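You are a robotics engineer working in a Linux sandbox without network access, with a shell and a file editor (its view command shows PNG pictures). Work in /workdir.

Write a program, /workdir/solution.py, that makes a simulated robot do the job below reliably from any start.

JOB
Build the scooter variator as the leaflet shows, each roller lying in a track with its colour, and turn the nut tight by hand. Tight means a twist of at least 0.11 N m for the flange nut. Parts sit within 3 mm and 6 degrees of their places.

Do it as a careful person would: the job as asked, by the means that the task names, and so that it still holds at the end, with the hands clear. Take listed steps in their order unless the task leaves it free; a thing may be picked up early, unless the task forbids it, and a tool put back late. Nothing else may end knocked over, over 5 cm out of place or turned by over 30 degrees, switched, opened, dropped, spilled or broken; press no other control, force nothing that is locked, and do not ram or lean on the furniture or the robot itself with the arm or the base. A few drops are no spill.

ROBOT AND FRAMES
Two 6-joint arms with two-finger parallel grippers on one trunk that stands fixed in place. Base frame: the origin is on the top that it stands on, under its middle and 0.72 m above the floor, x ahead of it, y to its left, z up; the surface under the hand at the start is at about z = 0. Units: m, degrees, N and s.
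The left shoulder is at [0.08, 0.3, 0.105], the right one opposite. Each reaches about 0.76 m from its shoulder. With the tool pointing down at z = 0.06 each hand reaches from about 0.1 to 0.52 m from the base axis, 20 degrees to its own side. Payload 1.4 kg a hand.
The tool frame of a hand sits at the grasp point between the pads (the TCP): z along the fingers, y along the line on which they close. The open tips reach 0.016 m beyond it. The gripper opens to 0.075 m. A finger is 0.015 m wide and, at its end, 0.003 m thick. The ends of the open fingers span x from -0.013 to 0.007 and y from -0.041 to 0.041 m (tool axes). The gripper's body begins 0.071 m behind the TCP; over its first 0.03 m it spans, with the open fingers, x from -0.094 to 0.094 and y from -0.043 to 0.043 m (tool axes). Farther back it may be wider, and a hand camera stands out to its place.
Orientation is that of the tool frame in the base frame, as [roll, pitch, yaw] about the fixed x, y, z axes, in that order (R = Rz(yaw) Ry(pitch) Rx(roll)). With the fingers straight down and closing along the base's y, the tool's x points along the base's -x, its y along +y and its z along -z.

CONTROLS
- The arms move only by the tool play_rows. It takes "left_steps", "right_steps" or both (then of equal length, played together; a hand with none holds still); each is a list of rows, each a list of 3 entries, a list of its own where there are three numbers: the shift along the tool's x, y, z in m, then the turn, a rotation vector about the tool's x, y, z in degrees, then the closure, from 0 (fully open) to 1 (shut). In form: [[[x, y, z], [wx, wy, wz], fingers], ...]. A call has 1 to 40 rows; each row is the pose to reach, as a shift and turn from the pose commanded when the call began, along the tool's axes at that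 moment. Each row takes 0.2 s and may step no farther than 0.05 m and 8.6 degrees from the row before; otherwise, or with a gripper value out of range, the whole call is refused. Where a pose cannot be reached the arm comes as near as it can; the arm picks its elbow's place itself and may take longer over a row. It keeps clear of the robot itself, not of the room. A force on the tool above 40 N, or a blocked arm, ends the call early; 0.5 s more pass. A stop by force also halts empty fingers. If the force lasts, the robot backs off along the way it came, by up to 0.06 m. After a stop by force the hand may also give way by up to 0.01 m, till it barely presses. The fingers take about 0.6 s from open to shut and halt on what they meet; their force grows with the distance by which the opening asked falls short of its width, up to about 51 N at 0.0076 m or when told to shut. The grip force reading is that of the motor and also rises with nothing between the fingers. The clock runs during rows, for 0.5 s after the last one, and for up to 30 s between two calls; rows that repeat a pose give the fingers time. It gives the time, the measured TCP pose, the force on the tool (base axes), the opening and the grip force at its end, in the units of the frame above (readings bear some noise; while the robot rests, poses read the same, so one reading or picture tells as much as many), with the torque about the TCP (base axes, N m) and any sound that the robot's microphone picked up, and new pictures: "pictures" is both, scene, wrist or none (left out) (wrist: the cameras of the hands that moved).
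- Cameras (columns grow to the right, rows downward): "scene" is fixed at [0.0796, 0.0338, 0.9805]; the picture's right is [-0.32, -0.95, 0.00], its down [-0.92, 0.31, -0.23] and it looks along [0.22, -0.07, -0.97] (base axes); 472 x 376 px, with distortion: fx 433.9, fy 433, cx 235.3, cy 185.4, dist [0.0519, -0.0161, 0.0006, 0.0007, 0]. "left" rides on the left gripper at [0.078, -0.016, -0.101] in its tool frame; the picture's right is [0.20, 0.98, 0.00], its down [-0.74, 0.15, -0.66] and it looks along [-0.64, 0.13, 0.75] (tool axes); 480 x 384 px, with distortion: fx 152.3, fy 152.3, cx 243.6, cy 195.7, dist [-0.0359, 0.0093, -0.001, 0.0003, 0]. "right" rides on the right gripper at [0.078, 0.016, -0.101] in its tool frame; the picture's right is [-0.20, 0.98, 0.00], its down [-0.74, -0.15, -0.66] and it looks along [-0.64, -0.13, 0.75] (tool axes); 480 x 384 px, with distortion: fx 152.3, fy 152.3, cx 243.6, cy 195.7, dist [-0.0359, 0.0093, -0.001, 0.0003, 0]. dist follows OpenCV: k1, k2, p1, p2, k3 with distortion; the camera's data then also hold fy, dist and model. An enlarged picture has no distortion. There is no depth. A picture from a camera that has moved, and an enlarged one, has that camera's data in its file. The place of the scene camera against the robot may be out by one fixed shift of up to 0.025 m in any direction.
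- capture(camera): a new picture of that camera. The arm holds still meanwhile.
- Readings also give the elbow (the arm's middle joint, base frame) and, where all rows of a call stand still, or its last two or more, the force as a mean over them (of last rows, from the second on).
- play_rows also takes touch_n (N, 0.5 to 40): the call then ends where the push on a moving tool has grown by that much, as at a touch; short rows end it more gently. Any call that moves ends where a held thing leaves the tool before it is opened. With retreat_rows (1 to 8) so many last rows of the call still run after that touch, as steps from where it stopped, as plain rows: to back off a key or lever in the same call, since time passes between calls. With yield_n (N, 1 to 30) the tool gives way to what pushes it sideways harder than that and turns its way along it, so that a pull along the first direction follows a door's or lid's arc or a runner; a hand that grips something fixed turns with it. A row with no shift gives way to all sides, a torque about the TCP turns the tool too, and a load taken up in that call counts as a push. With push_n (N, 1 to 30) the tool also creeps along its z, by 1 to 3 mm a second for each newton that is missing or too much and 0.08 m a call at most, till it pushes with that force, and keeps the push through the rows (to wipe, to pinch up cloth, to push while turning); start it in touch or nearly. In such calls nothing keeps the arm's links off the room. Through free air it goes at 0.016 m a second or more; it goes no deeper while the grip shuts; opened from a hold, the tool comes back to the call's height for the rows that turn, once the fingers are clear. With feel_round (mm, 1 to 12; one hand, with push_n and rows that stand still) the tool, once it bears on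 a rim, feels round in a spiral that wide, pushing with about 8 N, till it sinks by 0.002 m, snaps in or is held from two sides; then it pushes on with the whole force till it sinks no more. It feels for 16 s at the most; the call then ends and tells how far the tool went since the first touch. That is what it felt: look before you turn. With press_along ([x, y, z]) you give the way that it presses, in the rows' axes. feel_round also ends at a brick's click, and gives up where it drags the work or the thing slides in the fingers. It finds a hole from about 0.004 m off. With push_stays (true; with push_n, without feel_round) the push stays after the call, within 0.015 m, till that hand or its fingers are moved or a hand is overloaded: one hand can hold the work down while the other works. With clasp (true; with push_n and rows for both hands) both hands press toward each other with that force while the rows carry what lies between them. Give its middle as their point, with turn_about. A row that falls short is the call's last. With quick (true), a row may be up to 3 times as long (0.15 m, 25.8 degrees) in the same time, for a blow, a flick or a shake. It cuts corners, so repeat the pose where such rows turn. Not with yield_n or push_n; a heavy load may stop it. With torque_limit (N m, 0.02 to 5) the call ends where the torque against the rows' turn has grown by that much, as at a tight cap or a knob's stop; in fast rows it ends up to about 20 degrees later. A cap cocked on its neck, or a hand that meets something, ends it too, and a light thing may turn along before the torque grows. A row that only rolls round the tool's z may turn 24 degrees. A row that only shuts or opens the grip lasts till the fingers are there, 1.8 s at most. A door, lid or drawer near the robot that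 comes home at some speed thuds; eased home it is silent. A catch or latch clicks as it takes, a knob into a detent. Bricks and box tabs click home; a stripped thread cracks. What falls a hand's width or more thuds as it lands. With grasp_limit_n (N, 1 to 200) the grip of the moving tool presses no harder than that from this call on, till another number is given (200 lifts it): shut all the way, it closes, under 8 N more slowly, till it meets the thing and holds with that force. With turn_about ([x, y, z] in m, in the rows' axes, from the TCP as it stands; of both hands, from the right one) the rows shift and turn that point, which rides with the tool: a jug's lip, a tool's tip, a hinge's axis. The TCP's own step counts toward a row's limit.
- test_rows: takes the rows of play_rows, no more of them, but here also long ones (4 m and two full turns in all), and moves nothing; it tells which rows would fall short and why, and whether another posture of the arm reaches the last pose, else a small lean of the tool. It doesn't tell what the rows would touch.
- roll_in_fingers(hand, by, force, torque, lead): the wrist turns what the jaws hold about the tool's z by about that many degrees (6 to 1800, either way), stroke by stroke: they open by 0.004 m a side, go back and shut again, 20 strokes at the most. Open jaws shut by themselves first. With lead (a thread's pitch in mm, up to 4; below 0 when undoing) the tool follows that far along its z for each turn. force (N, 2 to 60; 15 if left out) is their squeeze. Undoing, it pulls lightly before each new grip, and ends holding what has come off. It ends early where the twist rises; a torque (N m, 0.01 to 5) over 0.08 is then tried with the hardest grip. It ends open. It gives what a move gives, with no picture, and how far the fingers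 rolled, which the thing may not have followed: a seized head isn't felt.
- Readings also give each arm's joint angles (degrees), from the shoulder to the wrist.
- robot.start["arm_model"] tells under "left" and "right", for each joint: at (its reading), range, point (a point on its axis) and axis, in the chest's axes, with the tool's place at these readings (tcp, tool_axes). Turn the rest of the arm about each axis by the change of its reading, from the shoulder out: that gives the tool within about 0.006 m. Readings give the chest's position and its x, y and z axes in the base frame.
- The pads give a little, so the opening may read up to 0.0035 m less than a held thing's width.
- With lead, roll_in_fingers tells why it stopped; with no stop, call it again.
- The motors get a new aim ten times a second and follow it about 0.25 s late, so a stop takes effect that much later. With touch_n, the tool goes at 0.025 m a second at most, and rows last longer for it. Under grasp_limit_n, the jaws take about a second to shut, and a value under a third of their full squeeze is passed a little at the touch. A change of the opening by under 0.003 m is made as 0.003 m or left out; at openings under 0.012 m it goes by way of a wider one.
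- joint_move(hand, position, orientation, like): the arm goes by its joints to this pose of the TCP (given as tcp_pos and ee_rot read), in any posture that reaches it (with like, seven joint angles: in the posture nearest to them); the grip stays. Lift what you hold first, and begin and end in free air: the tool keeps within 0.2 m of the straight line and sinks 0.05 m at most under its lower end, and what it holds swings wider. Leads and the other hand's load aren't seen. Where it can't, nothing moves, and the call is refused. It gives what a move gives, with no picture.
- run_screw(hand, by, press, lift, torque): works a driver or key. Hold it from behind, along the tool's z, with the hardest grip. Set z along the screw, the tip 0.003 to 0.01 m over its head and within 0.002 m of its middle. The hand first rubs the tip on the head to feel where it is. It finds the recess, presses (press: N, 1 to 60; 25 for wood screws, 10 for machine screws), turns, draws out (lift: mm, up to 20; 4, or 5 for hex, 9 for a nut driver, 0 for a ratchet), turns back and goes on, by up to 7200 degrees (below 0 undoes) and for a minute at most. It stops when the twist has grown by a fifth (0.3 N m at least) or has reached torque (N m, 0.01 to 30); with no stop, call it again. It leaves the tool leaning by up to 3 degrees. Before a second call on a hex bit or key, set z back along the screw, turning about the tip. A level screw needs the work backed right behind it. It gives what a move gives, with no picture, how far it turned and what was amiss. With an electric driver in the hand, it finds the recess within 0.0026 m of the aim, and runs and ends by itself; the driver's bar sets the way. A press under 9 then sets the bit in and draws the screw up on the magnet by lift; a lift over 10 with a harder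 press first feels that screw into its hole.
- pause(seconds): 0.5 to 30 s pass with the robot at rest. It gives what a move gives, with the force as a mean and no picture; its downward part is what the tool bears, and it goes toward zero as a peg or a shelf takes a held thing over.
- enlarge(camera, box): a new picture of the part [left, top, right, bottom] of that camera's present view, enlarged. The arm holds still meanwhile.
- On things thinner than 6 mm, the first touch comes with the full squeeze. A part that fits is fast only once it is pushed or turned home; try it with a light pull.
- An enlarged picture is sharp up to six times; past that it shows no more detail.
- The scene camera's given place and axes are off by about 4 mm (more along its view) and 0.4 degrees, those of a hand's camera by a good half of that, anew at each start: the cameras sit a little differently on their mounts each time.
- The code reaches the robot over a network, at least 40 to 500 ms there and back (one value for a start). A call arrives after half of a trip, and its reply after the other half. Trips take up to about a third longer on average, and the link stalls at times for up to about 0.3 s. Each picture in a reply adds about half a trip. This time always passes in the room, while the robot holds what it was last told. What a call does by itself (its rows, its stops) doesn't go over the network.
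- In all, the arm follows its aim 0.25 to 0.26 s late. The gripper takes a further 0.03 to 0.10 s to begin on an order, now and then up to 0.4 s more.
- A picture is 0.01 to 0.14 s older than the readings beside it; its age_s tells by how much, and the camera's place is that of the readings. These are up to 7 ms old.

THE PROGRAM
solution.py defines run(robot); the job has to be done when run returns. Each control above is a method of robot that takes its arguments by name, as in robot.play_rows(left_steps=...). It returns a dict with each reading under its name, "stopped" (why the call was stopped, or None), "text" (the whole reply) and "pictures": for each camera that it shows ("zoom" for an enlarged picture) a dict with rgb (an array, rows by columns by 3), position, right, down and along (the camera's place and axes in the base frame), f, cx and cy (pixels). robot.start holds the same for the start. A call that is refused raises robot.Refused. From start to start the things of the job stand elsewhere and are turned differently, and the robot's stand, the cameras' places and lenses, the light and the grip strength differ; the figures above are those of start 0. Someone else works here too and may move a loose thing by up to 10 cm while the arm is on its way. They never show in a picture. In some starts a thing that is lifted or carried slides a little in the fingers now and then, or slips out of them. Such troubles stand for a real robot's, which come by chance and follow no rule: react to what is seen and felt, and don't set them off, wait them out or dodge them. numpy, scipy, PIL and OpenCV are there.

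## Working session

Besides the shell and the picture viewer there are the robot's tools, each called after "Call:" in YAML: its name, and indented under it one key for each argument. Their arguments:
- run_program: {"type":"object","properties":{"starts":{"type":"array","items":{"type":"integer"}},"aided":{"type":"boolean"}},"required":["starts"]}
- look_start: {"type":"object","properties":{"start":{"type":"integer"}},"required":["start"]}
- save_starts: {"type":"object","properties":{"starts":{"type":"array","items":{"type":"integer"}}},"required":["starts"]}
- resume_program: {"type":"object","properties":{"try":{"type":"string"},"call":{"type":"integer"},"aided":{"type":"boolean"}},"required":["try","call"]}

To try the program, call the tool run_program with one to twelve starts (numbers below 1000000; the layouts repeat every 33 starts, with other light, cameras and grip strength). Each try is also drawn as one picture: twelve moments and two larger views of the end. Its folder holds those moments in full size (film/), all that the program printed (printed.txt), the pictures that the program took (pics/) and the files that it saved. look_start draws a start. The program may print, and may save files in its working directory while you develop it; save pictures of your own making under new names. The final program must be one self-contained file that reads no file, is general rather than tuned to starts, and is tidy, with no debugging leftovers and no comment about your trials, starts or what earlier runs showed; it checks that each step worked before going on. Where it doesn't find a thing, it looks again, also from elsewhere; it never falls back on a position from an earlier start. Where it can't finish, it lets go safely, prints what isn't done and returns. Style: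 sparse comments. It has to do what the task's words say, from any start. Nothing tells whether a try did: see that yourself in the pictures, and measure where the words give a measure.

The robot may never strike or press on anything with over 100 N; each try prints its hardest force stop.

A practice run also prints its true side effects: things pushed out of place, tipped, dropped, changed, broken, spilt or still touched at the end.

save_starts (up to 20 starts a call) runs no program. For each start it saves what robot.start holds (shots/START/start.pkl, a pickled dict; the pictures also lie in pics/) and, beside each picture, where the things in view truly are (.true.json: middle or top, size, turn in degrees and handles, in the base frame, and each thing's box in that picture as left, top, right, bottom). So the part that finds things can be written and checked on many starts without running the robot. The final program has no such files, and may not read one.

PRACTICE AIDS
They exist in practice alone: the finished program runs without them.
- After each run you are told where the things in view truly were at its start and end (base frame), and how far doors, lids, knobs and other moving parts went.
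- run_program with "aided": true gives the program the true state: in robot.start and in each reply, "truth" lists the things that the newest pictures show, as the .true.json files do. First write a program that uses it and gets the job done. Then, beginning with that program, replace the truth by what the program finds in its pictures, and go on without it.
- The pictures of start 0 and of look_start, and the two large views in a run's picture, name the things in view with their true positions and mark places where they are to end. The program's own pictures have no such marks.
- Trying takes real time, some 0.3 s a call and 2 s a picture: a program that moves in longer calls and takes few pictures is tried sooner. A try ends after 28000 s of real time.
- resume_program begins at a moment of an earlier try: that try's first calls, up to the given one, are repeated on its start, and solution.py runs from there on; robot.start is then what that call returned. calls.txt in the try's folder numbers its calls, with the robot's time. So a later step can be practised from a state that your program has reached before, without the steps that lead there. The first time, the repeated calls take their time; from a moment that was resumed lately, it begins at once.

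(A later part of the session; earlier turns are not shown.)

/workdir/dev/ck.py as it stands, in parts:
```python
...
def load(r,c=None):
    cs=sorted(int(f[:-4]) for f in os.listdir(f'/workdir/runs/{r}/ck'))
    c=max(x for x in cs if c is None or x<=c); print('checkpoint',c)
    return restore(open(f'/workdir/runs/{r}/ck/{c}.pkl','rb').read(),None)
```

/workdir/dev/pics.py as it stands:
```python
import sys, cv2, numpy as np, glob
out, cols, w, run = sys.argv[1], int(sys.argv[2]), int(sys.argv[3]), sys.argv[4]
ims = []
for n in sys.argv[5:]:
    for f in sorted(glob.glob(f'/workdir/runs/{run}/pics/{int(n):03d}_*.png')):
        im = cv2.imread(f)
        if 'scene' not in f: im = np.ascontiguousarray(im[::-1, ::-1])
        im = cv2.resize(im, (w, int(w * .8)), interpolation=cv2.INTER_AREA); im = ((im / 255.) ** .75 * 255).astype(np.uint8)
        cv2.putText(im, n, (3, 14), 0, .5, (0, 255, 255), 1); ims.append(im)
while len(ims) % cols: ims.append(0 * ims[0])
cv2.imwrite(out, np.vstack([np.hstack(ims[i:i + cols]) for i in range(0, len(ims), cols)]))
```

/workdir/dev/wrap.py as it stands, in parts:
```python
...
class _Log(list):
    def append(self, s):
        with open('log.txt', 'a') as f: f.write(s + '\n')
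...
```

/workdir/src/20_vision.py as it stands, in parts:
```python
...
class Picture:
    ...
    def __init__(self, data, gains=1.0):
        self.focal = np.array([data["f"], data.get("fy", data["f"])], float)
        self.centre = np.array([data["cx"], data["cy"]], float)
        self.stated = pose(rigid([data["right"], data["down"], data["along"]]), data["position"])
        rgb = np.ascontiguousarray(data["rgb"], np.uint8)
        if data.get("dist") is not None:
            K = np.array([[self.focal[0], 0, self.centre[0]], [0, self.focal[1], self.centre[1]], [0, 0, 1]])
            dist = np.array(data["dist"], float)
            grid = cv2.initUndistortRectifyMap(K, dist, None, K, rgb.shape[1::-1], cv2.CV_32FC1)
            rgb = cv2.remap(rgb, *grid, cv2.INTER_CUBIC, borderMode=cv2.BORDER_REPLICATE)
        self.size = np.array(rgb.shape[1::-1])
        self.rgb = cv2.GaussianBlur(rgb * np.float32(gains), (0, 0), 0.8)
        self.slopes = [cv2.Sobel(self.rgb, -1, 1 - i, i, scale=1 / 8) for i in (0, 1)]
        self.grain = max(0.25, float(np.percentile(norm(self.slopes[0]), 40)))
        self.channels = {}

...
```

View /workdir/view/z.png

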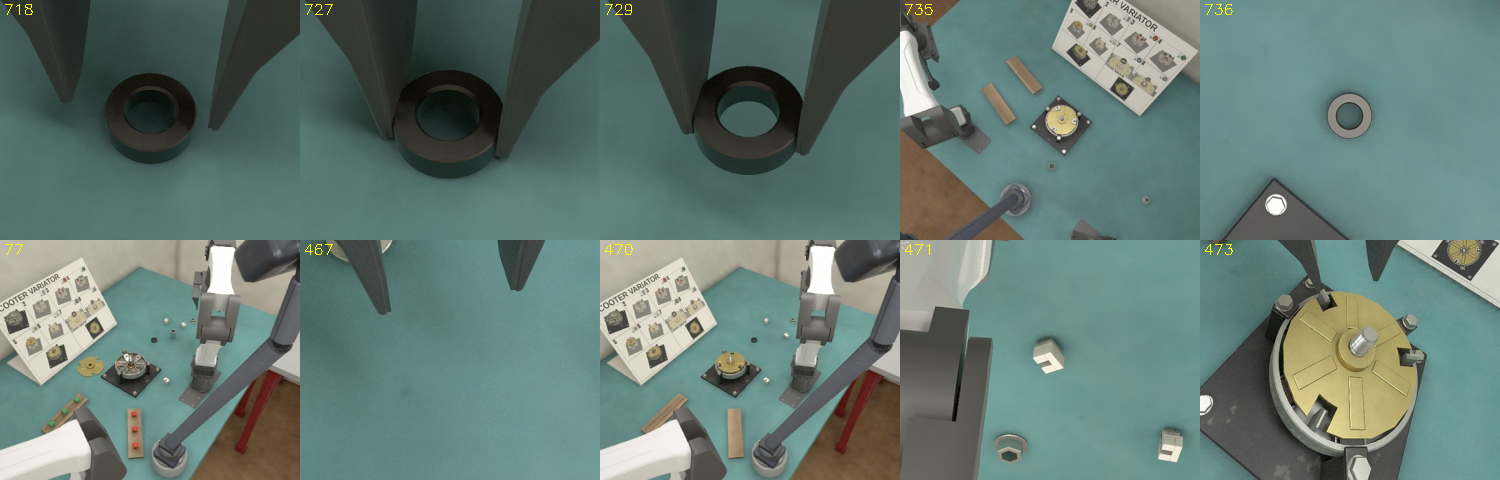

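Call:
run_program:
  starts: [644,645,646,647,648,649,650,651,652,653,654,655]
  aided: false

```text
start 644: the program ran to its end; ended at 1354 s after 891 calls; force stops 0; side effects: none; picture: runs/082_start644/film.png
truly, at the start (base frame, m): long steel sleeve middle [0.266, -0.165, 0.019], turned 172.0 degrees; red roller middle [0.187, 0.219, 0.019], turned 159.0 degrees; red roller middle [0.167, 0.168, 0.019], turned 159.0 degrees; red roller middle [0.147, 0.116, 0.019], turned 159.0 degrees; green roller middle [0.431, 0.186, 0.019], turned -167.0 degrees; green roller middle [0.444, 0.132, 0.019], turned -167.0 degrees; green roller middle [0.456, 0.079, 0.019], turned -167.0 degrees; notched ramp plate middle [0.434, -0.141, 0.006], turned 130.0 degrees; white slide piece middle [0.088, -0.102, 0.009], turned -128.0 degrees; white slide piece middle [0.117, 0.004, 0.009], turned -125.0 degrees; white slide piece middle [0.408, -0.268, 0.009], turned 89.0 degrees; short black spacer middle [0.392, -0.327, 0.004], turned 98.0 degrees; flange nut middle [0.131, -0.065, 0.006], turned -22.0 degrees; grooved roller strip middle [0.443, 0.132, 0.006], turned -77.0 degrees; grooved roller strip middle [0.167, 0.168, 0.006], turned -111.0 degrees; belt spray can middle [0.675, 0.5, 0.095], turned -65.0 degrees
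truly, at the end (base frame, m): long steel sleeve middle [0.295, 0.0, 0.043], turned 20.0 degrees; red roller middle [0.295, -0.024, 0.053], turned -91.0 degrees; red roller middle [0.316, 0.012, 0.053], turned 30.0 degrees; red roller middle [0.273, 0.012, 0.053], turned -31.0 degrees; green roller middle [0.295, 0.024, 0.053], turned -90.0 degrees; green roller middle [0.274, -0.011, 0.053], turned -150.0 degrees; notched ramp plate middle [0.295, 0.0, 0.068], turned 149.0 degrees; white slide piece middle [0.253, 0.0, 0.067], turned 179.0 degrees; white slide piece middle [0.316, 0.036, 0.067], turned 60.0 degrees; white slide piece middle [0.316, -0.036, 0.067], turned -60.0 degrees; short black spacer middle [0.295, 0.0, 0.078], turned 139.0 degrees; flange nut middle [0.295, 0.0, 0.088], turned -92.0 degrees; grooved roller strip middle [0.167, 0.168, 0.006], turned -111.0 degrees
The variator is built and its nut is tight.

start 645: the program ran to its end; ended at 1096 s after 908 calls; force stops 0; side effects: none; picture: runs/082_start645/film.png
truly, at the start (base frame, m): long steel sleeve middle [0.138, 0.006, 0.019], turned -52.0 degrees; red roller middle [0.263, 0.316, 0.019], turned -167.0 degrees; red roller middle [0.276, 0.263, 0.019], turned -167.0 degrees; red roller middle [0.289, 0.209, 0.019], turned -167.0 degrees; green roller middle [0.43, 0.273, 0.019], turned 179.0 degrees; green roller middle [0.429, 0.218, 0.019], turned 179.0 degrees; green roller middle [0.428, 0.163, 0.019], turned 179.0 degrees; notched ramp plate middle [0.436, -0.133, 0.006], turned -15.0 degrees; white slide piece middle [0.489, 0.043, 0.009], turned -149.0 degrees; white slide piece middle [0.334, -0.111, 0.009], turned 118.0 degrees; white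 slide piece middle [0.336, -0.158, 0.009], turned 13.0 degrees; short black spacer middle [0.484, 0.116, 0.004], turned -81.0 degrees; flange nut middle [0.278, -0.113, 0.006], turned 165.0 degrees; grooved roller strip middle [0.429, 0.218, 0.006], turned -91.0 degrees; grooved roller strip middle [0.276, 0.263, 0.006], turned -77.0 degrees; belt spray can middle [0.675, 0.5, 0.095], turned -65.0 degrees
truly, at the end (base frame, m): long steel sleeve middle [0.295, 0.0, 0.043], turned -98.0 degrees; red roller middle [0.274, 0.012, 0.053], turned 149.0 degrees; red roller middle [0.316, 0.011, 0.053], turned 30.0 degrees; red roller middle [0.295, -0.025, 0.053], turned -90.0 degrees; green roller middle [0.295, 0.024, 0.053], turned -90.0 degrees; green roller middle [0.274, -0.012, 0.053], turned -150.0 degrees; green roller middle [0.316, -0.013, 0.053], turned -30.0 degrees; notched ramp plate middle [0.295, 0.0, 0.068], turned 29.0 degrees; white slide piece middle [0.317, 0.037, 0.067], turned 60.0 degrees; white slide piece middle [0.253, 0.0, 0.067], turned 179.0 degrees; white slide piece middle [0.316, -0.037, 0.067], turned -60.0 degrees; short black spacer middle [0.295, 0.0, 0.078], turned -112.0 degrees; flange nut middle [0.295, 0.0, 0.088], turned -27.0 degrees; grooved roller strip middle [0.276, 0.263, 0.006], turned -77.0 degrees; grooved roller strip middle [0.429, 0.218, 0.006], turned -91.0 degrees
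The variator is built and its nut is tight.

start 646: the program ran to its end; ended at 1467 s after 971 calls; force stops 0; side effects: none; picture: runs/082_start646/film.png
truly, at the start (base frame, m): long steel sleeve middle [0.266, -0.075, 0.019], turned -136.0 degrees; red roller middle [0.238, 0.345, 0.019], turned 167.0 degrees; red roller middle [0.225, 0.292, 0.019], turned 167.0 degrees; red roller middle [0.213, 0.238, 0.019], turned 167.0 degrees; green roller middle [0.336, 0.408, 0.019], turned -178.0 degrees; green roller middle [0.339, 0.353, 0.019], turned -178.0 degrees; green roller middle [0.341, 0.298, 0.019], turned -178.0 degrees; notched ramp plate middle [0.383, -0.181, 0.006], turned -160.0 degrees; white slide piece middle [0.408, 0.002, 0.009], turned 168.0 degrees; white slide piece middle [0.522, -0.102, 0.009], turned 36.0 degrees; white slide piece middle [0.574, -0.096, 0.009], turned -46.0 degrees; short black spacer middle [0.329, -0.324, 0.004], turned -175.0 degrees; flange nut middle [0.253, -0.016, 0.006], turned -121.0 degrees; grooved roller strip middle [0.338, 0.353, 0.006], turned -88.0 degrees; grooved roller strip middle [0.225, 0.292, 0.006], turned -103.0 degrees; leaflet middle [0.581, 0.174, 0.133], turned -104.0 degrees
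truly, at the end (base frame, m): long steel sleeve middle [0.295, 0.1, 0.043], turned 30.0 degrees; red roller middle [0.274, 0.112, 0.053], turned 151.0 degrees; red roller middle [0.295, 0.075, 0.053], turned -90.0 degrees; red roller middle [0.316, 0.112, 0.053], turned 30.0 degrees; green roller middle [0.317, 0.088, 0.053], turned 151.0 degrees; green roller middle [0.295, 0.124, 0.053], turned 90.0 degrees; green roller middle [0.274, 0.087, 0.053], turned 29.0 degrees; notched ramp plate middle [0.295, 0.1, 0.068], turned -91.0 degrees; white slide piece middle [0.253, 0.1, 0.067], turned 180.0 degrees; white slide piece middle [0.317, 0.137, 0.067], turned 60.0 degrees; white slide piece middle [0.316, 0.064, 0.067], turned -61.0 degrees; short black spacer middle [0.295, 0.1, 0.078], turned 109.0 degrees; flange nut middle [0.295, 0.1, 0.088], turned 90.0 degrees; grooved roller strip middle [0.225, 0.292, 0.006], turned -103.0 degrees; grooved roller strip middle [0.338, 0.353, 0.006], turned -88.0 degrees
The variator is built and its nut is tight.

start 647: the program ran to its end; ended at 1166 s after 934 calls; force stops 0; side effects: none; picture: runs/082_start647/film.png
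truly, at the start (base frame, m): long steel sleeve middle [0.195, -0.166, 0.019], turned -13.0 degrees; red roller middle [0.157, 0.267, 0.019], turned -174.0 degrees; red roller middle [0.162, 0.212, 0.019], turned -174.0 degrees; red roller middle [0.168, 0.157, 0.019], turned -174.0 degrees; green roller middle [0.461, 0.227, 0.019], turned -170.0 degrees; green roller middle [0.47, 0.172, 0.019], turned -170.0 degrees; green roller middle [0.48, 0.118, 0.019], turned -170.0 degrees; notched ramp plate middle [0.288, -0.39, 0.006], turned 164.0 degrees; white slide piece middle [0.489, -0.095, 0.009], turned -118.0 degrees; white slide piece middle [0.334, -0.113, 0.009], turned -61.0 degrees; white slide piece middle [0.151, -0.015, 0.009], turned 133.0 degrees; short black spacer middle [0.328, -0.278, 0.004], turned -83.0 degrees; flange nut middle [0.248, -0.246, 0.006], turned -6.0 degrees; grooved roller strip middle [0.47, 0.172, 0.006], turned -80.0 degrees; grooved roller strip middle [0.162, 0.212, 0.006], turned -84.0 degrees; belt spray can middle [0.675, 0.5, 0.095], turned -65.0 degrees
truly, at the end (base frame, m): long steel sleeve middle [0.295, 0.0, 0.043], turned 107.0 degrees; red roller middle [0.295, -0.024, 0.053], turned -88.0 degrees; red roller middle [0.274, 0.012, 0.053], turned 151.0 degrees; red roller middle [0.316, 0.011, 0.053], turned 29.0 degrees; green roller middle [0.274, -0.012, 0.053], turned -150.0 degrees; green roller middle [0.295, 0.025, 0.053], turned 91.0 degrees; notched ramp plate middle [0.295, 0.0, 0.068], turned -91.0 degrees; white slide piece middle [0.317, 0.037, 0.067], turned 60.0 degrees; white slide piece middle [0.253, 0.0, 0.067], turned 180.0 degrees; white slide piece middle [0.316, -0.036, 0.067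], turned -60.0 degrees; short black spacer middle [0.295, 0.0, 0.078], turned -25.0 degrees; flange nut middle [0.295, 0.0, 0.088], turned -90.0 degrees; grooved roller strip middle [0.162, 0.212, 0.006], turned -84.0 degrees
Setback: the fingers don't get down to the slide piece
The variator is built and its nut is tight.

start 648: the program ran to its end; ended at 1138 s after 866 calls; force stops 0; side effects: none; picture: runs/082_start648/film.png
truly, at the start (base frame, m): long steel sleeve middle [0.423, 0.112, 0.019], turned 0.0 degrees; red roller middle [0.233, 0.301, 0.019], turned 165.0 degrees; red roller middle [0.219, 0.248, 0.019], turned 165.0 degrees; red roller middle [0.205, 0.194, 0.019], turned 165.0 degrees; green roller middle [0.396, 0.337, 0.019], turned -153.0 degrees; green roller middle [0.421, 0.288, 0.019], turned -153.0 degrees; green roller middle [0.446, 0.239, 0.019], turned -153.0 degrees; notched ramp plate middle [0.443, -0.104, 0.006], turned 3.0 degrees; white slide piece middle [0.194, -0.256, 0.009], turned -175.0 degrees; white slide piece middle [0.205, 0.028, 0.009], turned 107.0 degrees; white slide piece middle [0.092, -0.147, 0.009], turned 84.0 degrees; short black spacer middle [0.48, 0.053, 0.004], turned 77.0 degrees; flange nut middle [0.313, -0.141, 0.006], turned 160.0 degrees; grooved roller strip middle [0.421, 0.288, 0.006], turned -63.0 degrees; grooved roller strip middle [0.219, 0.248, 0.006], turned -105.0 degrees; leaflet middle [0.625, 0.091, 0.133], turned -90.0 degrees
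truly, at the end (base frame, m): long steel sleeve middle [0.295, 0.05, 0.043], turned -164.0 degrees; red roller middle [0.274, 0.061, 0.053], turned 150.0 degrees; red roller middle [0.295, 0.025, 0.053], turned 90.0 degrees; red roller middle [0.316, 0.063, 0.053], turned 30.0 degrees; green roller middle [0.275, 0.038, 0.053], turned -150.0 degrees; green roller middle [0.295, 0.075, 0.053], turned -90.0 degrees; green roller middle [0.317, 0.038, 0.053], turned 150.0 degrees; notched ramp plate middle [0.295, 0.05, 0.068], turned 30.0 degrees; white slide piece middle [0.316, 0.087, 0.067], turned 59.0 degrees; white slide piece middle [0.316, 0.014, 0.067], turned -60.0 degrees; white slide piece middle [0.253, 0.05, 0.067], turned 179.0 degrees; short black spacer middle [0.295, 0.05, 0.078], turned 61.0 degrees; flange nut middle [0.295, 0.05, 0.088], turned -32.0 degrees; grooved roller strip middle [0.219, 0.248, 0.006], turned -105.0 degrees; grooved roller strip middle [0.421, 0.288, 0.006], turned -63.0 degrees
The variator is built and its nut is tight.

start 649: the program ran to its end; ended at 1345 s after 935 calls; force stops 0; side effects: none; picture: runs/082_start649/film.png
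truly, at the start (base frame, m): long steel sleeve middle [-0.002, -0.154, 0.019], turned -170.0 degrees; red roller middle [0.226, 0.248, 0.019], turned -174.0 degrees; red roller middle [0.231, 0.194, 0.019], turned -174.0 degrees; red roller middle [0.237, 0.139, 0.019], turned -174.0 degrees; green roller middle [0.336, 0.265, 0.019], turned 166.0 degrees; green roller middle [0.322, 0.212, 0.019], turned 166.0 degrees; green roller middle [0.308, 0.159, 0.019], turned 166.0 degrees; notched ramp plate middle [0.289, -0.313, 0.006], turned 153.0 degrees; white slide piece middle [0.357, -0.033, 0.009], turned -71.0 degrees; white slide piece middle [0.334, 0.025, 0.009], turned -102.0 degrees; short black spacer middle [0.067, -0.101, 0.004], turned 2.0 degrees; flange nut middle [0.263, -0.121, 0.006], turned -158.0 degrees; grooved roller strip middle [0.322, 0.212, 0.006], turned -104.0 degrees; grooved roller strip middle [0.231, 0.194, 0.006], turned -84.0 degrees; belt spray can middle [0.575, 0.5, 0.095], turned -65.0 degrees; leaflet middle [0.486, 0.026, 0.133], turned -90.0 degrees
truly, at the end (base frame, m): long steel sleeve middle [0.195, 0.0, 0.043], turned 175.0 degrees; red roller middle [0.195, -0.024, 0.053], turned -87.0 degrees; red roller middle [0.174, 0.012, 0.053], turned 150.0 degrees; red roller middle [0.217, 0.012, 0.053], turned 30.0 degrees; green roller middle [0.216, -0.012, 0.053], turned 150.0 degrees; green roller middle [0.174, -0.012, 0.053], turned -150.0 degrees; green roller middle [0.195, 0.024, 0.053], turned 90.0 degrees; notched ramp plate middle [0.195, 0.0, 0.068], turned 30.0 degrees; white slide piece middle [0.216, -0.037, 0.067], turned -61.0 degrees; white slide piece middle [0.153, 0.0, 0.067], turned 180.0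 degrees; white slide piece middle [0.216, 0.036, 0.067], turned 60.0 degrees; short black spacer middle [0.195, 0.0, 0.078], turned -174.0 degrees; flange nut middle [0.195, 0.0, 0.088], turned -91.0 degrees; grooved roller strip middle [0.231, 0.194, 0.006], turned -84.0 degrees; grooved roller strip middle [0.322, 0.212, 0.006], turned -104.0 degrees
The variator is built and its nut is tight.

start 650: the program ran to its end; ended at 1146 s after 864 calls; force stops 0; side effects: none; picture: runs/082_start650/film.png
truly, at the start (base frame, m): long steel sleeve middle [0.464, -0.108, 0.019], turned -36.0 degrees; red roller middle [0.184, 0.148, 0.019], turned 161.0 degrees; red roller middle [0.166, 0.096, 0.019], turned 161.0 degrees; red roller middle [0.148, 0.044, 0.019], turned 161.0 degrees; green roller middle [0.399, 0.155, 0.019], turned -148.0 degrees; green roller middle [0.428, 0.109, 0.019], turned -148.0 degrees; green roller middle [0.457, 0.062, 0.019], turned -148.0 degrees; notched ramp plate middle [0.383, -0.268, 0.006], turned -140.0 degrees; white slide piece middle [0.167, -0.19, 0.009], turned -12.0 degrees; white slide piece middle [0.118, -0.219, 0.009], turned 23.0 degrees; white slide piece middle [0.195, -0.256, 0.009], turned -25.0 degrees; short black spacer middle [0.252, -0.284, 0.004], turned 26.0 degrees; flange nut middle [0.191, -0.351, 0.006], turned 19.0 degrees; grooved roller strip middle [0.428, 0.109, 0.006], turned -58.0 degrees; leaflet middle [0.609, -0.135, 0.133], turned -90.0 degrees; belt spray can middle [0.675, 0.4, 0.095], turned -65.0 degrees
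truly, at the end (base frame, m): long steel sleeve middle [0.295, -0.1, 0.043], turned 128.0 degrees; red roller middle [0.316, -0.088, 0.053], turned 32.0 degrees; red roller middle [0.295, -0.124, 0.053], turned -91.0 degrees; red roller middle [0.273, -0.088, 0.053], turned 150.0 degrees; green roller middle [0.295, -0.076, 0.053], turned -90.0 degrees; green roller middle [0.316, -0.112, 0.053], turned -30.0 degrees; green roller middle [0.274, -0.112, 0.053], turned -149.0 degrees; notched ramp plate middle [0.295, -0.1, 0.068], turned -91.0 degrees; white slide piece middle [0.317, -0.138, 0.067], turned -60.0 degrees; white slide piece middle [0.253, -0.1, 0.067], turned 180.0 degrees; white slide piece middle [0.316, -0.064, 0.067], turned 59.0 degrees; short black spacer middle [0.295, -0.1, 0.078], turned 175.0 degrees; flange nut middle [0.295, -0.1, 0.088], turned 28.0 degrees; grooved roller strip middle [0.166, 0.096, 0.006], turned -109.0 degrees
The variator is built and its nut is tight.

start 651: the program ran to its end; ended at 1133 s after 941 calls; force stops 0; side effects: none; picture: runs/082_start651/film.png
truly, at the start (base frame, m): long steel sleeve middle [0.401, 0.153, 0.019], turned 75.0 degrees; red roller middle [0.188, 0.337, 0.019], turned 180.0 degrees; red roller middle [0.188, 0.282, 0.019], turned 180.0 degrees; red roller middle [0.187, 0.227, 0.019], turned 180.0 degrees; green roller middle [0.353, 0.4, 0.019], turned 156.0 degrees; green roller middle [0.331, 0.349, 0.019], turned 156.0 degrees; green roller middle [0.308, 0.299, 0.019], turned 156.0 degrees; notched ramp plate middle [0.361, -0.221, 0.006], turned -162.0 degrees; white slide piece middle [0.407, -0.013, 0.009], turned 98.0 degrees; white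 slide piece middle [0.345, -0.029, 0.009], turned 106.0 degrees; white slide piece middle [0.15, -0.039, 0.009], turned -150.0 degrees; short black spacer middle [0.275, -0.053, 0.004], turned -8.0 degrees; flange nut middle [0.072, 0.043, 0.006], turned -117.0 degrees; grooved roller strip middle [0.33, 0.349, 0.006], turned -114.0 degrees; grooved roller strip middle [0.188, 0.282, 0.006], turned -90.0 degrees; leaflet middle [0.576, 0.131, 0.133], turned -89.0 degrees
truly, at the end (base frame, m): long steel sleeve middle [0.245, 0.1, 0.043], turned 60.0 degrees; red roller middle [0.245, 0.075, 0.053], turned -89.0 degrees; red roller middle [0.266, 0.112, 0.053], turned 29.0 degrees; green roller middle [0.265, 0.088, 0.053], turned -30.0 degrees; green roller middle [0.245, 0.124, 0.053], turned 90.0 degrees; green roller middle [0.223, 0.088, 0.053], turned 30.0 degrees; notched ramp plate middle [0.245, 0.1, 0.068], turned -91.0 degrees; white slide piece middle [0.266, 0.064, 0.067], turned -61.0 degrees; white slide piece middle [0.203, 0.1, 0.067], turned 179.0 degrees; white slide piece middle [0.266, 0.136, 0.067], turned 60.0 degrees; short black spacer middle [0.245, 0.1, 0.078], turned 5.0 degrees; flange nut middle [0.245, 0.1, 0.088], turned -30.0 degrees; grooved roller strip middle [0.188, 0.282, 0.006], turned -90.0 degrees; grooved roller strip middle [0.33, 0.349, 0.006], turned -114.0 degrees
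The variator is built and its nut is tight.

start 652: the program ran to its end; ended at 1066 s after 915 calls; force stops 0; side effects: none; picture: runs/082_start652/film.png
truly, at the start (base frame, m): long steel sleeve middle [0.341, -0.223, 0.019], turned -172.0 degrees; red roller middle [0.216, 0.294, 0.019], turned 160.0 degrees; red roller middle [0.197, 0.242, 0.019], turned 160.0 degrees; red roller middle [0.179, 0.19, 0.019], turned 160.0 degrees; green roller middle [0.346, 0.202, 0.019], turned -143.0 degrees; green roller middle [0.379, 0.159, 0.019], turned -143.0 degrees; green roller middle [0.413, 0.115, 0.019], turned -143.0 degrees; notched ramp plate middle [0.448, -0.301, 0.006], turned -177.0 degrees; white slide piece middle [0.263, -0.332, 0.009], turned 141.0 degrees; white slide piece middle [0.386, 0.032, 0.009], turned 163.0 degrees; white slide piece middle [0.273, -0.133, 0.009], turned -176.0 degrees; short black spacer middle [0.437, -0.023, 0.004], turned -122.0 degrees; flange nut middle [0.28, -0.405, 0.006], turned 2.0 degrees; grooved roller strip middle [0.379, 0.158, 0.006], turned -53.0 degrees; grooved roller strip middle [0.197, 0.242, 0.006], turned -110.0 degrees; belt spray can middle [0.675, 0.5, 0.095], turned -65.0 degrees
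truly, at the end (base frame, m): red roller middle [0.273, 0.012, 0.053], turned -30.0 degrees; red roller middle [0.295, -0.025, 0.053], turned -90.0 degrees; red roller middle [0.316, 0.012, 0.053], turned 30.0 degrees; green roller middle [0.273, -0.012, 0.053], turned 30.0 degrees; green roller middle [0.295, 0.024, 0.053], turned 89.0 degrees; green roller middle [0.316, -0.012, 0.053], turned -30.0 degrees; notched ramp plate middle [0.295, 0.0, 0.068], turned -90.0 degrees; white slide piece middle [0.316, -0.037, 0.067], turned -61.0 degrees; white slide piece middle [0.316, 0.036, 0.067], turned 60.0 degrees; white slide piece middle [0.252, 0.0, 0.067], turned 179.0 degrees; short black spacer middle [0.295, 0.0, 0.078], turned -94.0 degrees; flange nut middle [0.295, 0.0, 0.088], turned -150.0 degrees; grooved roller strip middle [0.197, 0.242, 0.006], turned -110.0 degrees; grooved roller strip middle [0.379, 0.158, 0.006], turned -53.0 degrees
The variator is built and its nut is tight.

start 653: the program ran to its end; ended at 1048 s after 879 calls; force stops 0; side effects: none; picture: runs/082_start653/film.png
truly, at the start (base frame, m): long steel sleeve middle [0.425, -0.065, 0.019], turned -77.0 degrees; red roller middle [0.227, 0.294, 0.019], turned -166.0 degrees; red roller middle [0.241, 0.241, 0.019], turned -166.0 degrees; red roller middle [0.255, 0.188, 0.019], turned -166.0 degrees; green roller middle [0.382, 0.316, 0.019], turned 175.0 degrees; green roller middle [0.377, 0.261, 0.019], turned 175.0 degrees; green roller middle [0.372, 0.206, 0.019], turned 175.0 degrees; notched ramp plate middle [0.414, -0.331, 0.006], turned 78.0 degrees; white slide piece middle [0.443, 0.105, 0.009], turned 13.0 degrees; white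 slide piece middle [0.419, -0.212, 0.009], turned -24.0 degrees; white slide piece middle [0.356, -0.228, 0.009], turned 57.0 degrees; short black spacer middle [0.451, 0.002, 0.004], turned -46.0 degrees; flange nut middle [0.176, -0.118, 0.006], turned -118.0 degrees; grooved roller strip middle [0.377, 0.261, 0.006], turned -95.0 degrees; grooved roller strip middle [0.241, 0.241, 0.006], turned -76.0 degrees; leaflet middle [0.592, 0.029, 0.133], turned -91.0 degrees
truly, at the end (base frame, m): long steel sleeve middle [0.295, 0.0, 0.043], turned -63.0 degrees; red roller middle [0.295, -0.024, 0.053], turned -88.0 degrees; red roller middle [0.274, 0.012, 0.053], turned 150.0 degrees; red roller middle [0.316, 0.012, 0.053], turned 30.0 degrees; green roller middle [0.295, 0.024, 0.053], turned 90.0 degrees; green roller middle [0.274, -0.012, 0.053], turned -150.0 degrees; green roller middle [0.316, -0.012, 0.053], turned -30.0 degrees; notched ramp plate middle [0.295, 0.0, 0.068], turned 149.0 degrees; white slide piece middle [0.253, 0.0, 0.067], turned 179.0 degrees; white slide piece middle [0.316, 0.036, 0.067], turned 59.0 degrees; white slide piece middle [0.316, -0.036, 0.067], turned -60.0 degrees; short black spacer middle [0.295, 0.0, 0.078], turned -62.0 degrees; flange nut middle [0.295, 0.0, 0.088], turned 149.0 degrees; grooved roller strip middle [0.241, 0.241, 0.006], turned -76.0 degrees; grooved roller strip middle [0.377, 0.261, 0.006], turned -95.0 degrees
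The variator is built and its nut is tight.

start 654: the program ran to its end; ended at 1199 s after 866 calls; force stops 0; side effects: none; picture: runs/082_start654/film.png
truly, at the start (base frame, m): long steel sleeve middle [0.457, 0.13, 0.019], turned -136.0 degrees; red roller middle [0.174, 0.356, 0.019], turned 168.0 degrees; red roller middle [0.163, 0.302, 0.019], turned 168.0 degrees; red roller middle [0.152, 0.249, 0.019], turned 168.0 degrees; green roller middle [0.394, 0.348, 0.019], turned 179.0 degrees; green roller middle [0.393, 0.293, 0.019], turned 179.0 degrees; green roller middle [0.391, 0.238, 0.019], turned 179.0 degrees; notched ramp plate middle [0.454, -0.168, 0.006], turned -180.0 degrees; white slide piece middle [0.114, -0.109, 0.009], turned 103.0 degrees; white slide piece middle [0.471, -0.019, 0.009], turned -141.0 degrees; white slide piece middle [0.136, -0.249, 0.009], turned -94.0 degrees; short black spacer middle [0.344, -0.065, 0.004], turned 146.0 degrees; flange nut middle [0.22, -0.181, 0.006], turned 155.0 degrees; grooved roller strip middle [0.393, 0.293, 0.006], turned -91.0 degrees; grooved roller strip middle [0.163, 0.302, 0.006], turned -102.0 degrees; leaflet middle [0.624, 0.1, 0.133], turned -90.0 degrees
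truly, at the end (base frame, m): long steel sleeve middle [0.295, 0.1, 0.043], turned -151.0 degrees; red roller middle [0.316, 0.112, 0.053], turned -150.0 degrees; green roller middle [0.316, 0.088, 0.053], turned -30.0 degrees; green roller middle [0.295, 0.124, 0.053], turned -90.0 degrees; green roller middle [0.274, 0.088, 0.053], turned 30.0 degrees; notched ramp plate middle [0.295, 0.1, 0.068], turned 149.0 degrees; white slide piece middle [0.316, 0.136, 0.067], turned 59.0 degrees; white slide piece middle [0.253, 0.1, 0.067], turned 180.0 degrees; white slide piece middle [0.316, 0.062, 0.067], turned -60.0 degrees; short black spacer middle [0.295, 0.1, 0.078], turned 160.0 degrees; flange nut middle [0.295, 0.1, 0.088], turned 150.0 degrees; grooved roller strip middle [0.163, 0.302, 0.006], turned -102.0 degrees; grooved roller strip middle [0.393, 0.293, 0.006], turned -91.0 degrees
Setback: the green roller is not where it was
Setback: the ramp plate slipped
The variator is built and its nut is tight.

start 655: the program ran to its end; ended at 1558 s after 1019 calls; force stops 0; side effects: none; picture: runs/082_start655/film.png
truly, at the start (base frame, m): long steel sleeve middle [0.481, -0.023, 0.019], turned -19.0 degrees; red roller middle [0.23, 0.185, 0.019], turned 151.0 degrees; red roller middle [0.204, 0.137, 0.019], turned 151.0 degrees; red roller middle [0.177, 0.089, 0.019], turned 151.0 degrees; green roller middle [0.351, 0.208, 0.019], turned -156.0 degrees; green roller middle [0.373, 0.158, 0.019], turned -156.0 degrees; green roller middle [0.395, 0.108, 0.019], turned -156.0 degrees; notched ramp plate middle [0.404, -0.385, 0.006], turned -152.0 degrees; white slide piece middle [0.152, -0.336, 0.009], turned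 -149.0 degrees; white slide piece middle [0.446, -0.184, 0.009], turned -154.0 degrees; white slide piece middle [0.43, -0.281, 0.009], turned -125.0 degrees; short black spacer middle [0.154, -0.261, 0.004], turned -9.0 degrees; flange nut middle [0.13, -0.207, 0.006], turned -156.0 degrees; grooved roller strip middle [0.373, 0.158, 0.006], turned -66.0 degrees; grooved roller strip middle [0.204, 0.137, 0.006], turned -119.0 degrees; belt spray can middle [0.675, 0.4, 0.095], turned -65.0 degrees
truly, at the end (base frame, m): long steel sleeve middle [0.295, -0.1, 0.043], turned 115.0 degrees; red roller middle [0.316, -0.087, 0.053], turned 30.0 degrees; red roller middle [0.295, -0.125, 0.053], turned -90.0 degrees; red roller middle [0.274, -0.088, 0.053], turned 149.0 degrees; green roller middle [0.295, -0.076, 0.053], turned -92.0 degrees; green roller middle [0.274, -0.112, 0.053], turned -150.0 degrees; green roller middle [0.316, -0.112, 0.053], turned -31.0 degrees; notched ramp plate middle [0.295, -0.1, 0.068], turned -91.0 degrees; white slide piece middle [0.316, -0.064, 0.067], turned 60.0 degrees; white slide piece middle [0.253, -0.1, 0.067], turned 180.0 degrees; white slide piece middle [0.316, -0.138, 0.067], turned -60.0 degrees; short black spacer middle [0.295, -0.1, 0.078], turned -55.0 degrees; flange nut middle [0.295, -0.1, 0.088], turned 147.0 degrees; grooved roller strip middle [0.204, 0.137, 0.006], turned -119.0 degrees; grooved roller strip middle [0.373, 0.158, 0.006], turned -66.0 degrees
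Setback: the ramp plate slipped
The variator is built and its nut is tight.
```

```bash
cd /workdir && cat > dev/lastroller.py <<'E'
"""For each try, the last overhead picture of the fixture that shows no brass plate over it and has most roller colour."""
import sys, json, glob, os, cv2, numpy as np
ims=[]
for spec in sys.argv[2:]:
    run,cx,cy=spec.split(','); c=np.array([float(cx),float(cy),.055]); rows=[]
    for f in sorted(glob.glob(f'/workdir/runs/{run}/pics/*_zoom.json'),key=lambda f:int(os.path.basename(f).split('_')[0])):
        d=json.load(open(f)); R=np.array([d['right'],d['down'],d['along']]); p=R@(c-np.array(d['position']))
        if p[2]<=.05 or p[2]>.35: continue
        im=cv2.imread(f[:-5]+'.png'); h,w=im.shape[:2]; u,v=p[:2]/p[2]*d['f']+[d['cx'],d['cy']]; r=.056/p[2]*d['f']
        if abs(u-w/2)<.15*w and abs(v-h/2)<.2*h and .2*h<r<.6*h:
            b,g,rr=[im[int(v-r*.6):int(v+r*.6),int(u-r*.6):int(u+r*.6),k].astype(float) for k in range(3)]
            rows.append((os.path.basename(f).split('_')[0],im,((rr>1.3*b)&(g>1.25*b)&(rr>.95*g)).mean()))
    first=next(i for i,x in enumerate(rows) if x[2]>.2)
    for n,im,_ in rows[first-3:first]+rows[-1:]:
        im=cv2.resize(np.ascontiguousarray(im[::-1,::-1]),(320,256),interpolation=cv2.INTER_AREA); im=((im/255.)**.75*255).astype(np.uint8)
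        cv2.putText(im,run[-3:]+' '+n,(3,14),0,.5,(0,255,255),1); ims.append(im)
cv2.imwrite(sys.argv[1],np.vstack([np.hstack(ims[i:i+4]) for i in range(0,len(ims),4)]))
E
python dev/lastroller.py view/z.png 082_start644,0.295,0 082_start647,0.295,0 082_start651,0.245,0.1 082_start652,0.295,0 082_start654,0.295,0.1; for s in 647 654 655; do ls runs/082_start$s/pics | grep "scene.png" | tr '\n' ' '; echo; done
```

```text
000_scene.png 022_scene.png 077_scene.png 580_scene.png 
000_scene.png 022_scene.png 092_scene.png 350_scene.png 452_scene.png 
000_scene.png 023_scene.png 080_scene.png 504_scene.png Traceback (most recent call last):
  File "/workdir/dev/lastroller.py", line 17, in <module>
    cv2.imwrite(sys.argv[1],np.vstack([np.hstack(ims[i:i+4]) for i in range(0,len(ims),4)]))
                            ~~~~~~~~~^^^^^^^^^^^^^^^^^^^^^^^^^^^^^^^^^^^^^^^^^^^^^^^^^^^^^^
    return _nx.concatenate(arrs, 0, dtype=dtype, casting=casting)
           ~~~~~~~~~~~~~~~^^^^^^^^^^^^^^^^^^^^^^^^^^^^^^^^^^^^^^^
ValueError: all the input array dimensions except for the concatenation axis must match exactly, but along dimension 1, the array at index 0 has size 1280 and the array at index 2 has size 960
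```

View /workdir/view/z.png

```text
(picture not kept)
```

```bash
cd /workdir && sed -i 's/first=next(i for i,x in enumerate(rows) if x\[2\]>.2)/first=next(i for i,x in enumerate(rows) if x[2]>.3 and int(x[0])>350)/' dev/lastroller.py && python dev/lastroller.py view/y.png 082_start644,0.295,0 082_start647,0.295,0 082_start651,0.245,0.1 082_start652,0.295,0 082_start654,0.295,0.1 && echo ok
```

```text
ok
```

View /workdir/view/y.png

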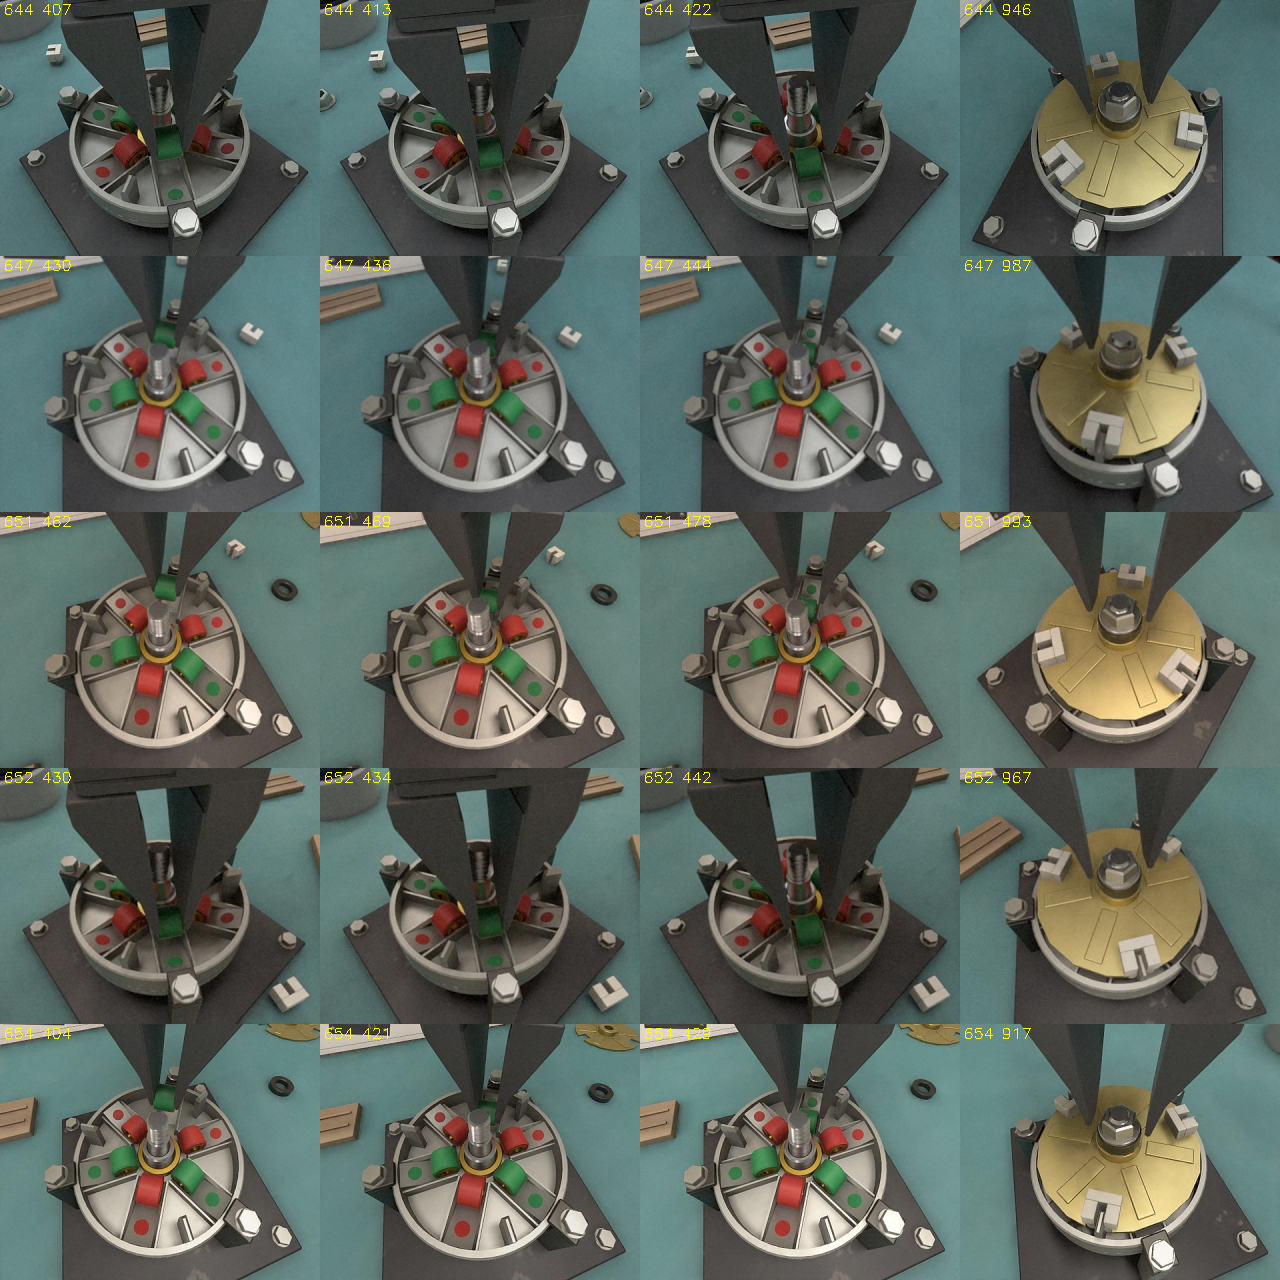

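```bash
cd /workdir && python dev/overfix.py view/h.png 082_start644 0.295 0 0 1 1 | cut -c1-330; python dev/overfix.py view/h.png 082_start652 0.295 0 0 1 1 | cut -c1-200; for s in "647 550 600" "654 335 360" "654 435 460" "655 480 510"; do set -- $s; ls runs/082_start$1/pics | grep png | awk -F_ -v a=$2 -v b=$3 '$1>=a && $1<=b {print $1}' | tr '\n' ' '; echo; done
```

```text
76 ['038', '040', '060', '063', '068', '071', '120', '130', '155', '179', '189', '194', '209', '234', '241', '247', '256', '279', '282', '289', '314', '319', '323', '333', '360', '366', '371', '380', '407', '413', '422', '442', '443', '459', '460', '488', '489', '509', '519', '525', '549', '570', '580', '586', '594', '617', '639
74 ['051', '054', '075', '085', '127', '135', '139', '163', '188', '194', '197', '207', '230', '233', '246', '266', '273', '277', '281', '291', '317', '324', '335', '357', '361', '378', '382', '391', 
563 564 567 569 580 583 585 594 596 598 599 
335 343 344 347 350 351 354 356 
435 437 446 452 453 456 458 
482 483 486 488 498 504 505 508 510 
```

```bash
cd /workdir && python dev/pics.py view/a.png 5 280 082_start644 155 333 366 371 380 && python dev/pics.py view/b.png 5 280 082_start652 139 163 291 335 391 && python dev/pics.py view/c.png 5 280 082_start647 567 569 580 585 594 && python dev/pics.py view/d.png 5 280 082_start654 347 350 446 452 453 && python dev/pics.py view/e.png 5 280 082_start655 486 488 498 504 505 && python -c "
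import cv2,numpy as np
cv2.imwrite('view/z.png',np.vstack([cv2.imread(f'view/{c}.png') for c in 'abcde']))" && echo ok
```

```text
ok
```

View /workdir/view/z.png

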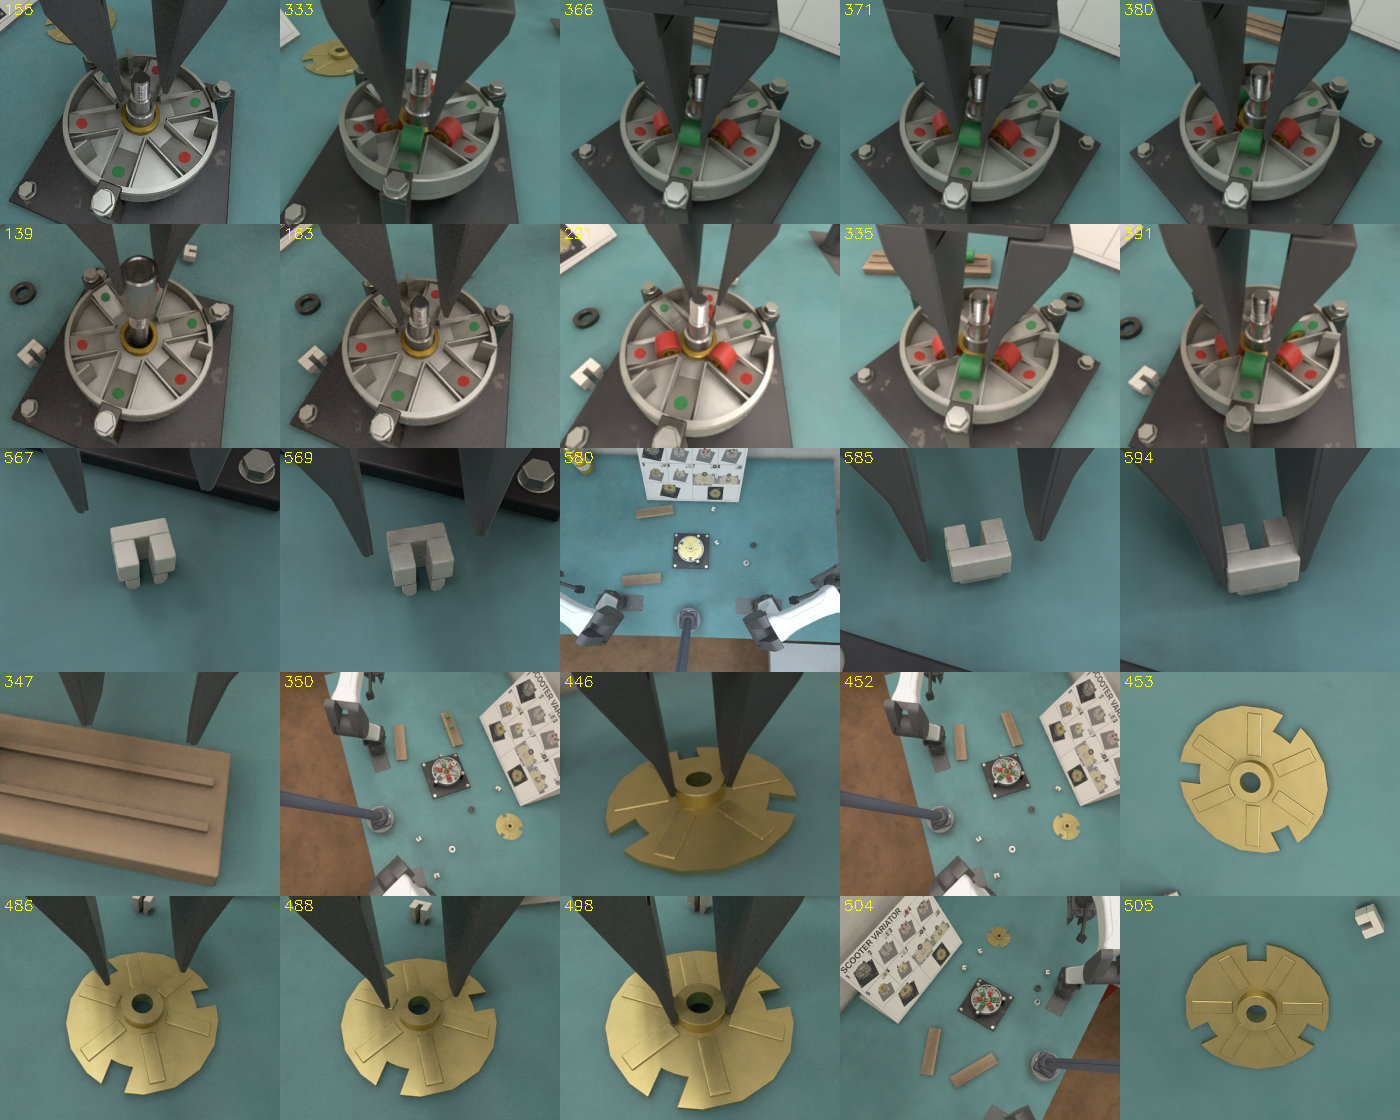

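```bash
cd /workdir && cmp solution.py old/solution_clean_081.py && cmp solution.py runs/082_start655/solution.py && echo identical; sed -n 1,22p solution.py; echo ...; grep -n "#" solution.py | grep -v "# -----"; grep -n -i "open(\|pickle\|truth\|dbg\|imwrite\|\.save(\|trial\|start [0-9]" solution.py; grep -n "print(" solution.py
```

```text
identical
"""Builds a scooter variator: sleeve, rollers, ramp plate, slide pieces, spacer and nut."""
from contextlib import suppress

import cv2
import numpy as np
from scipy.spatial import ConvexHull
from scipy.spatial.transform import Rotation

MM = 1e-3
DEG = np.pi / 180
X, Y, Z = np.eye(3)


class Trouble(Exception):
    """The job can't go on; the message says why."""


class Setback(Trouble):
    """A step did not work and may be tried again."""


# ---------------------------------------------------------------- rigid motion
...
510:            # Errors along an edge go together, so many points count for little more than few.
671:# Joints: base turn, shoulder, elbow, wrist pitch, wrist yaw, roll; degrees, the same way round on both arms.
998:# Rows of balls that cover an arm: the frame, the two ends and the radius, in mm.
1570:                # The sleeve mirrors the table, so that its sides may not show.
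1858:        # The bare shaft has some of the sleeve's edges.
1890:                    # The slide pieces only go in where the plate's notches are centred on the fins.
2021:                print("Setback:", setback)
2039:                    print("Setback:", trouble)
2048:        print("The variator is built and its nut is tight.")
2050:        print(f"Stopped: {trouble}. Not done:", ", ".join(builder.undone()))
```

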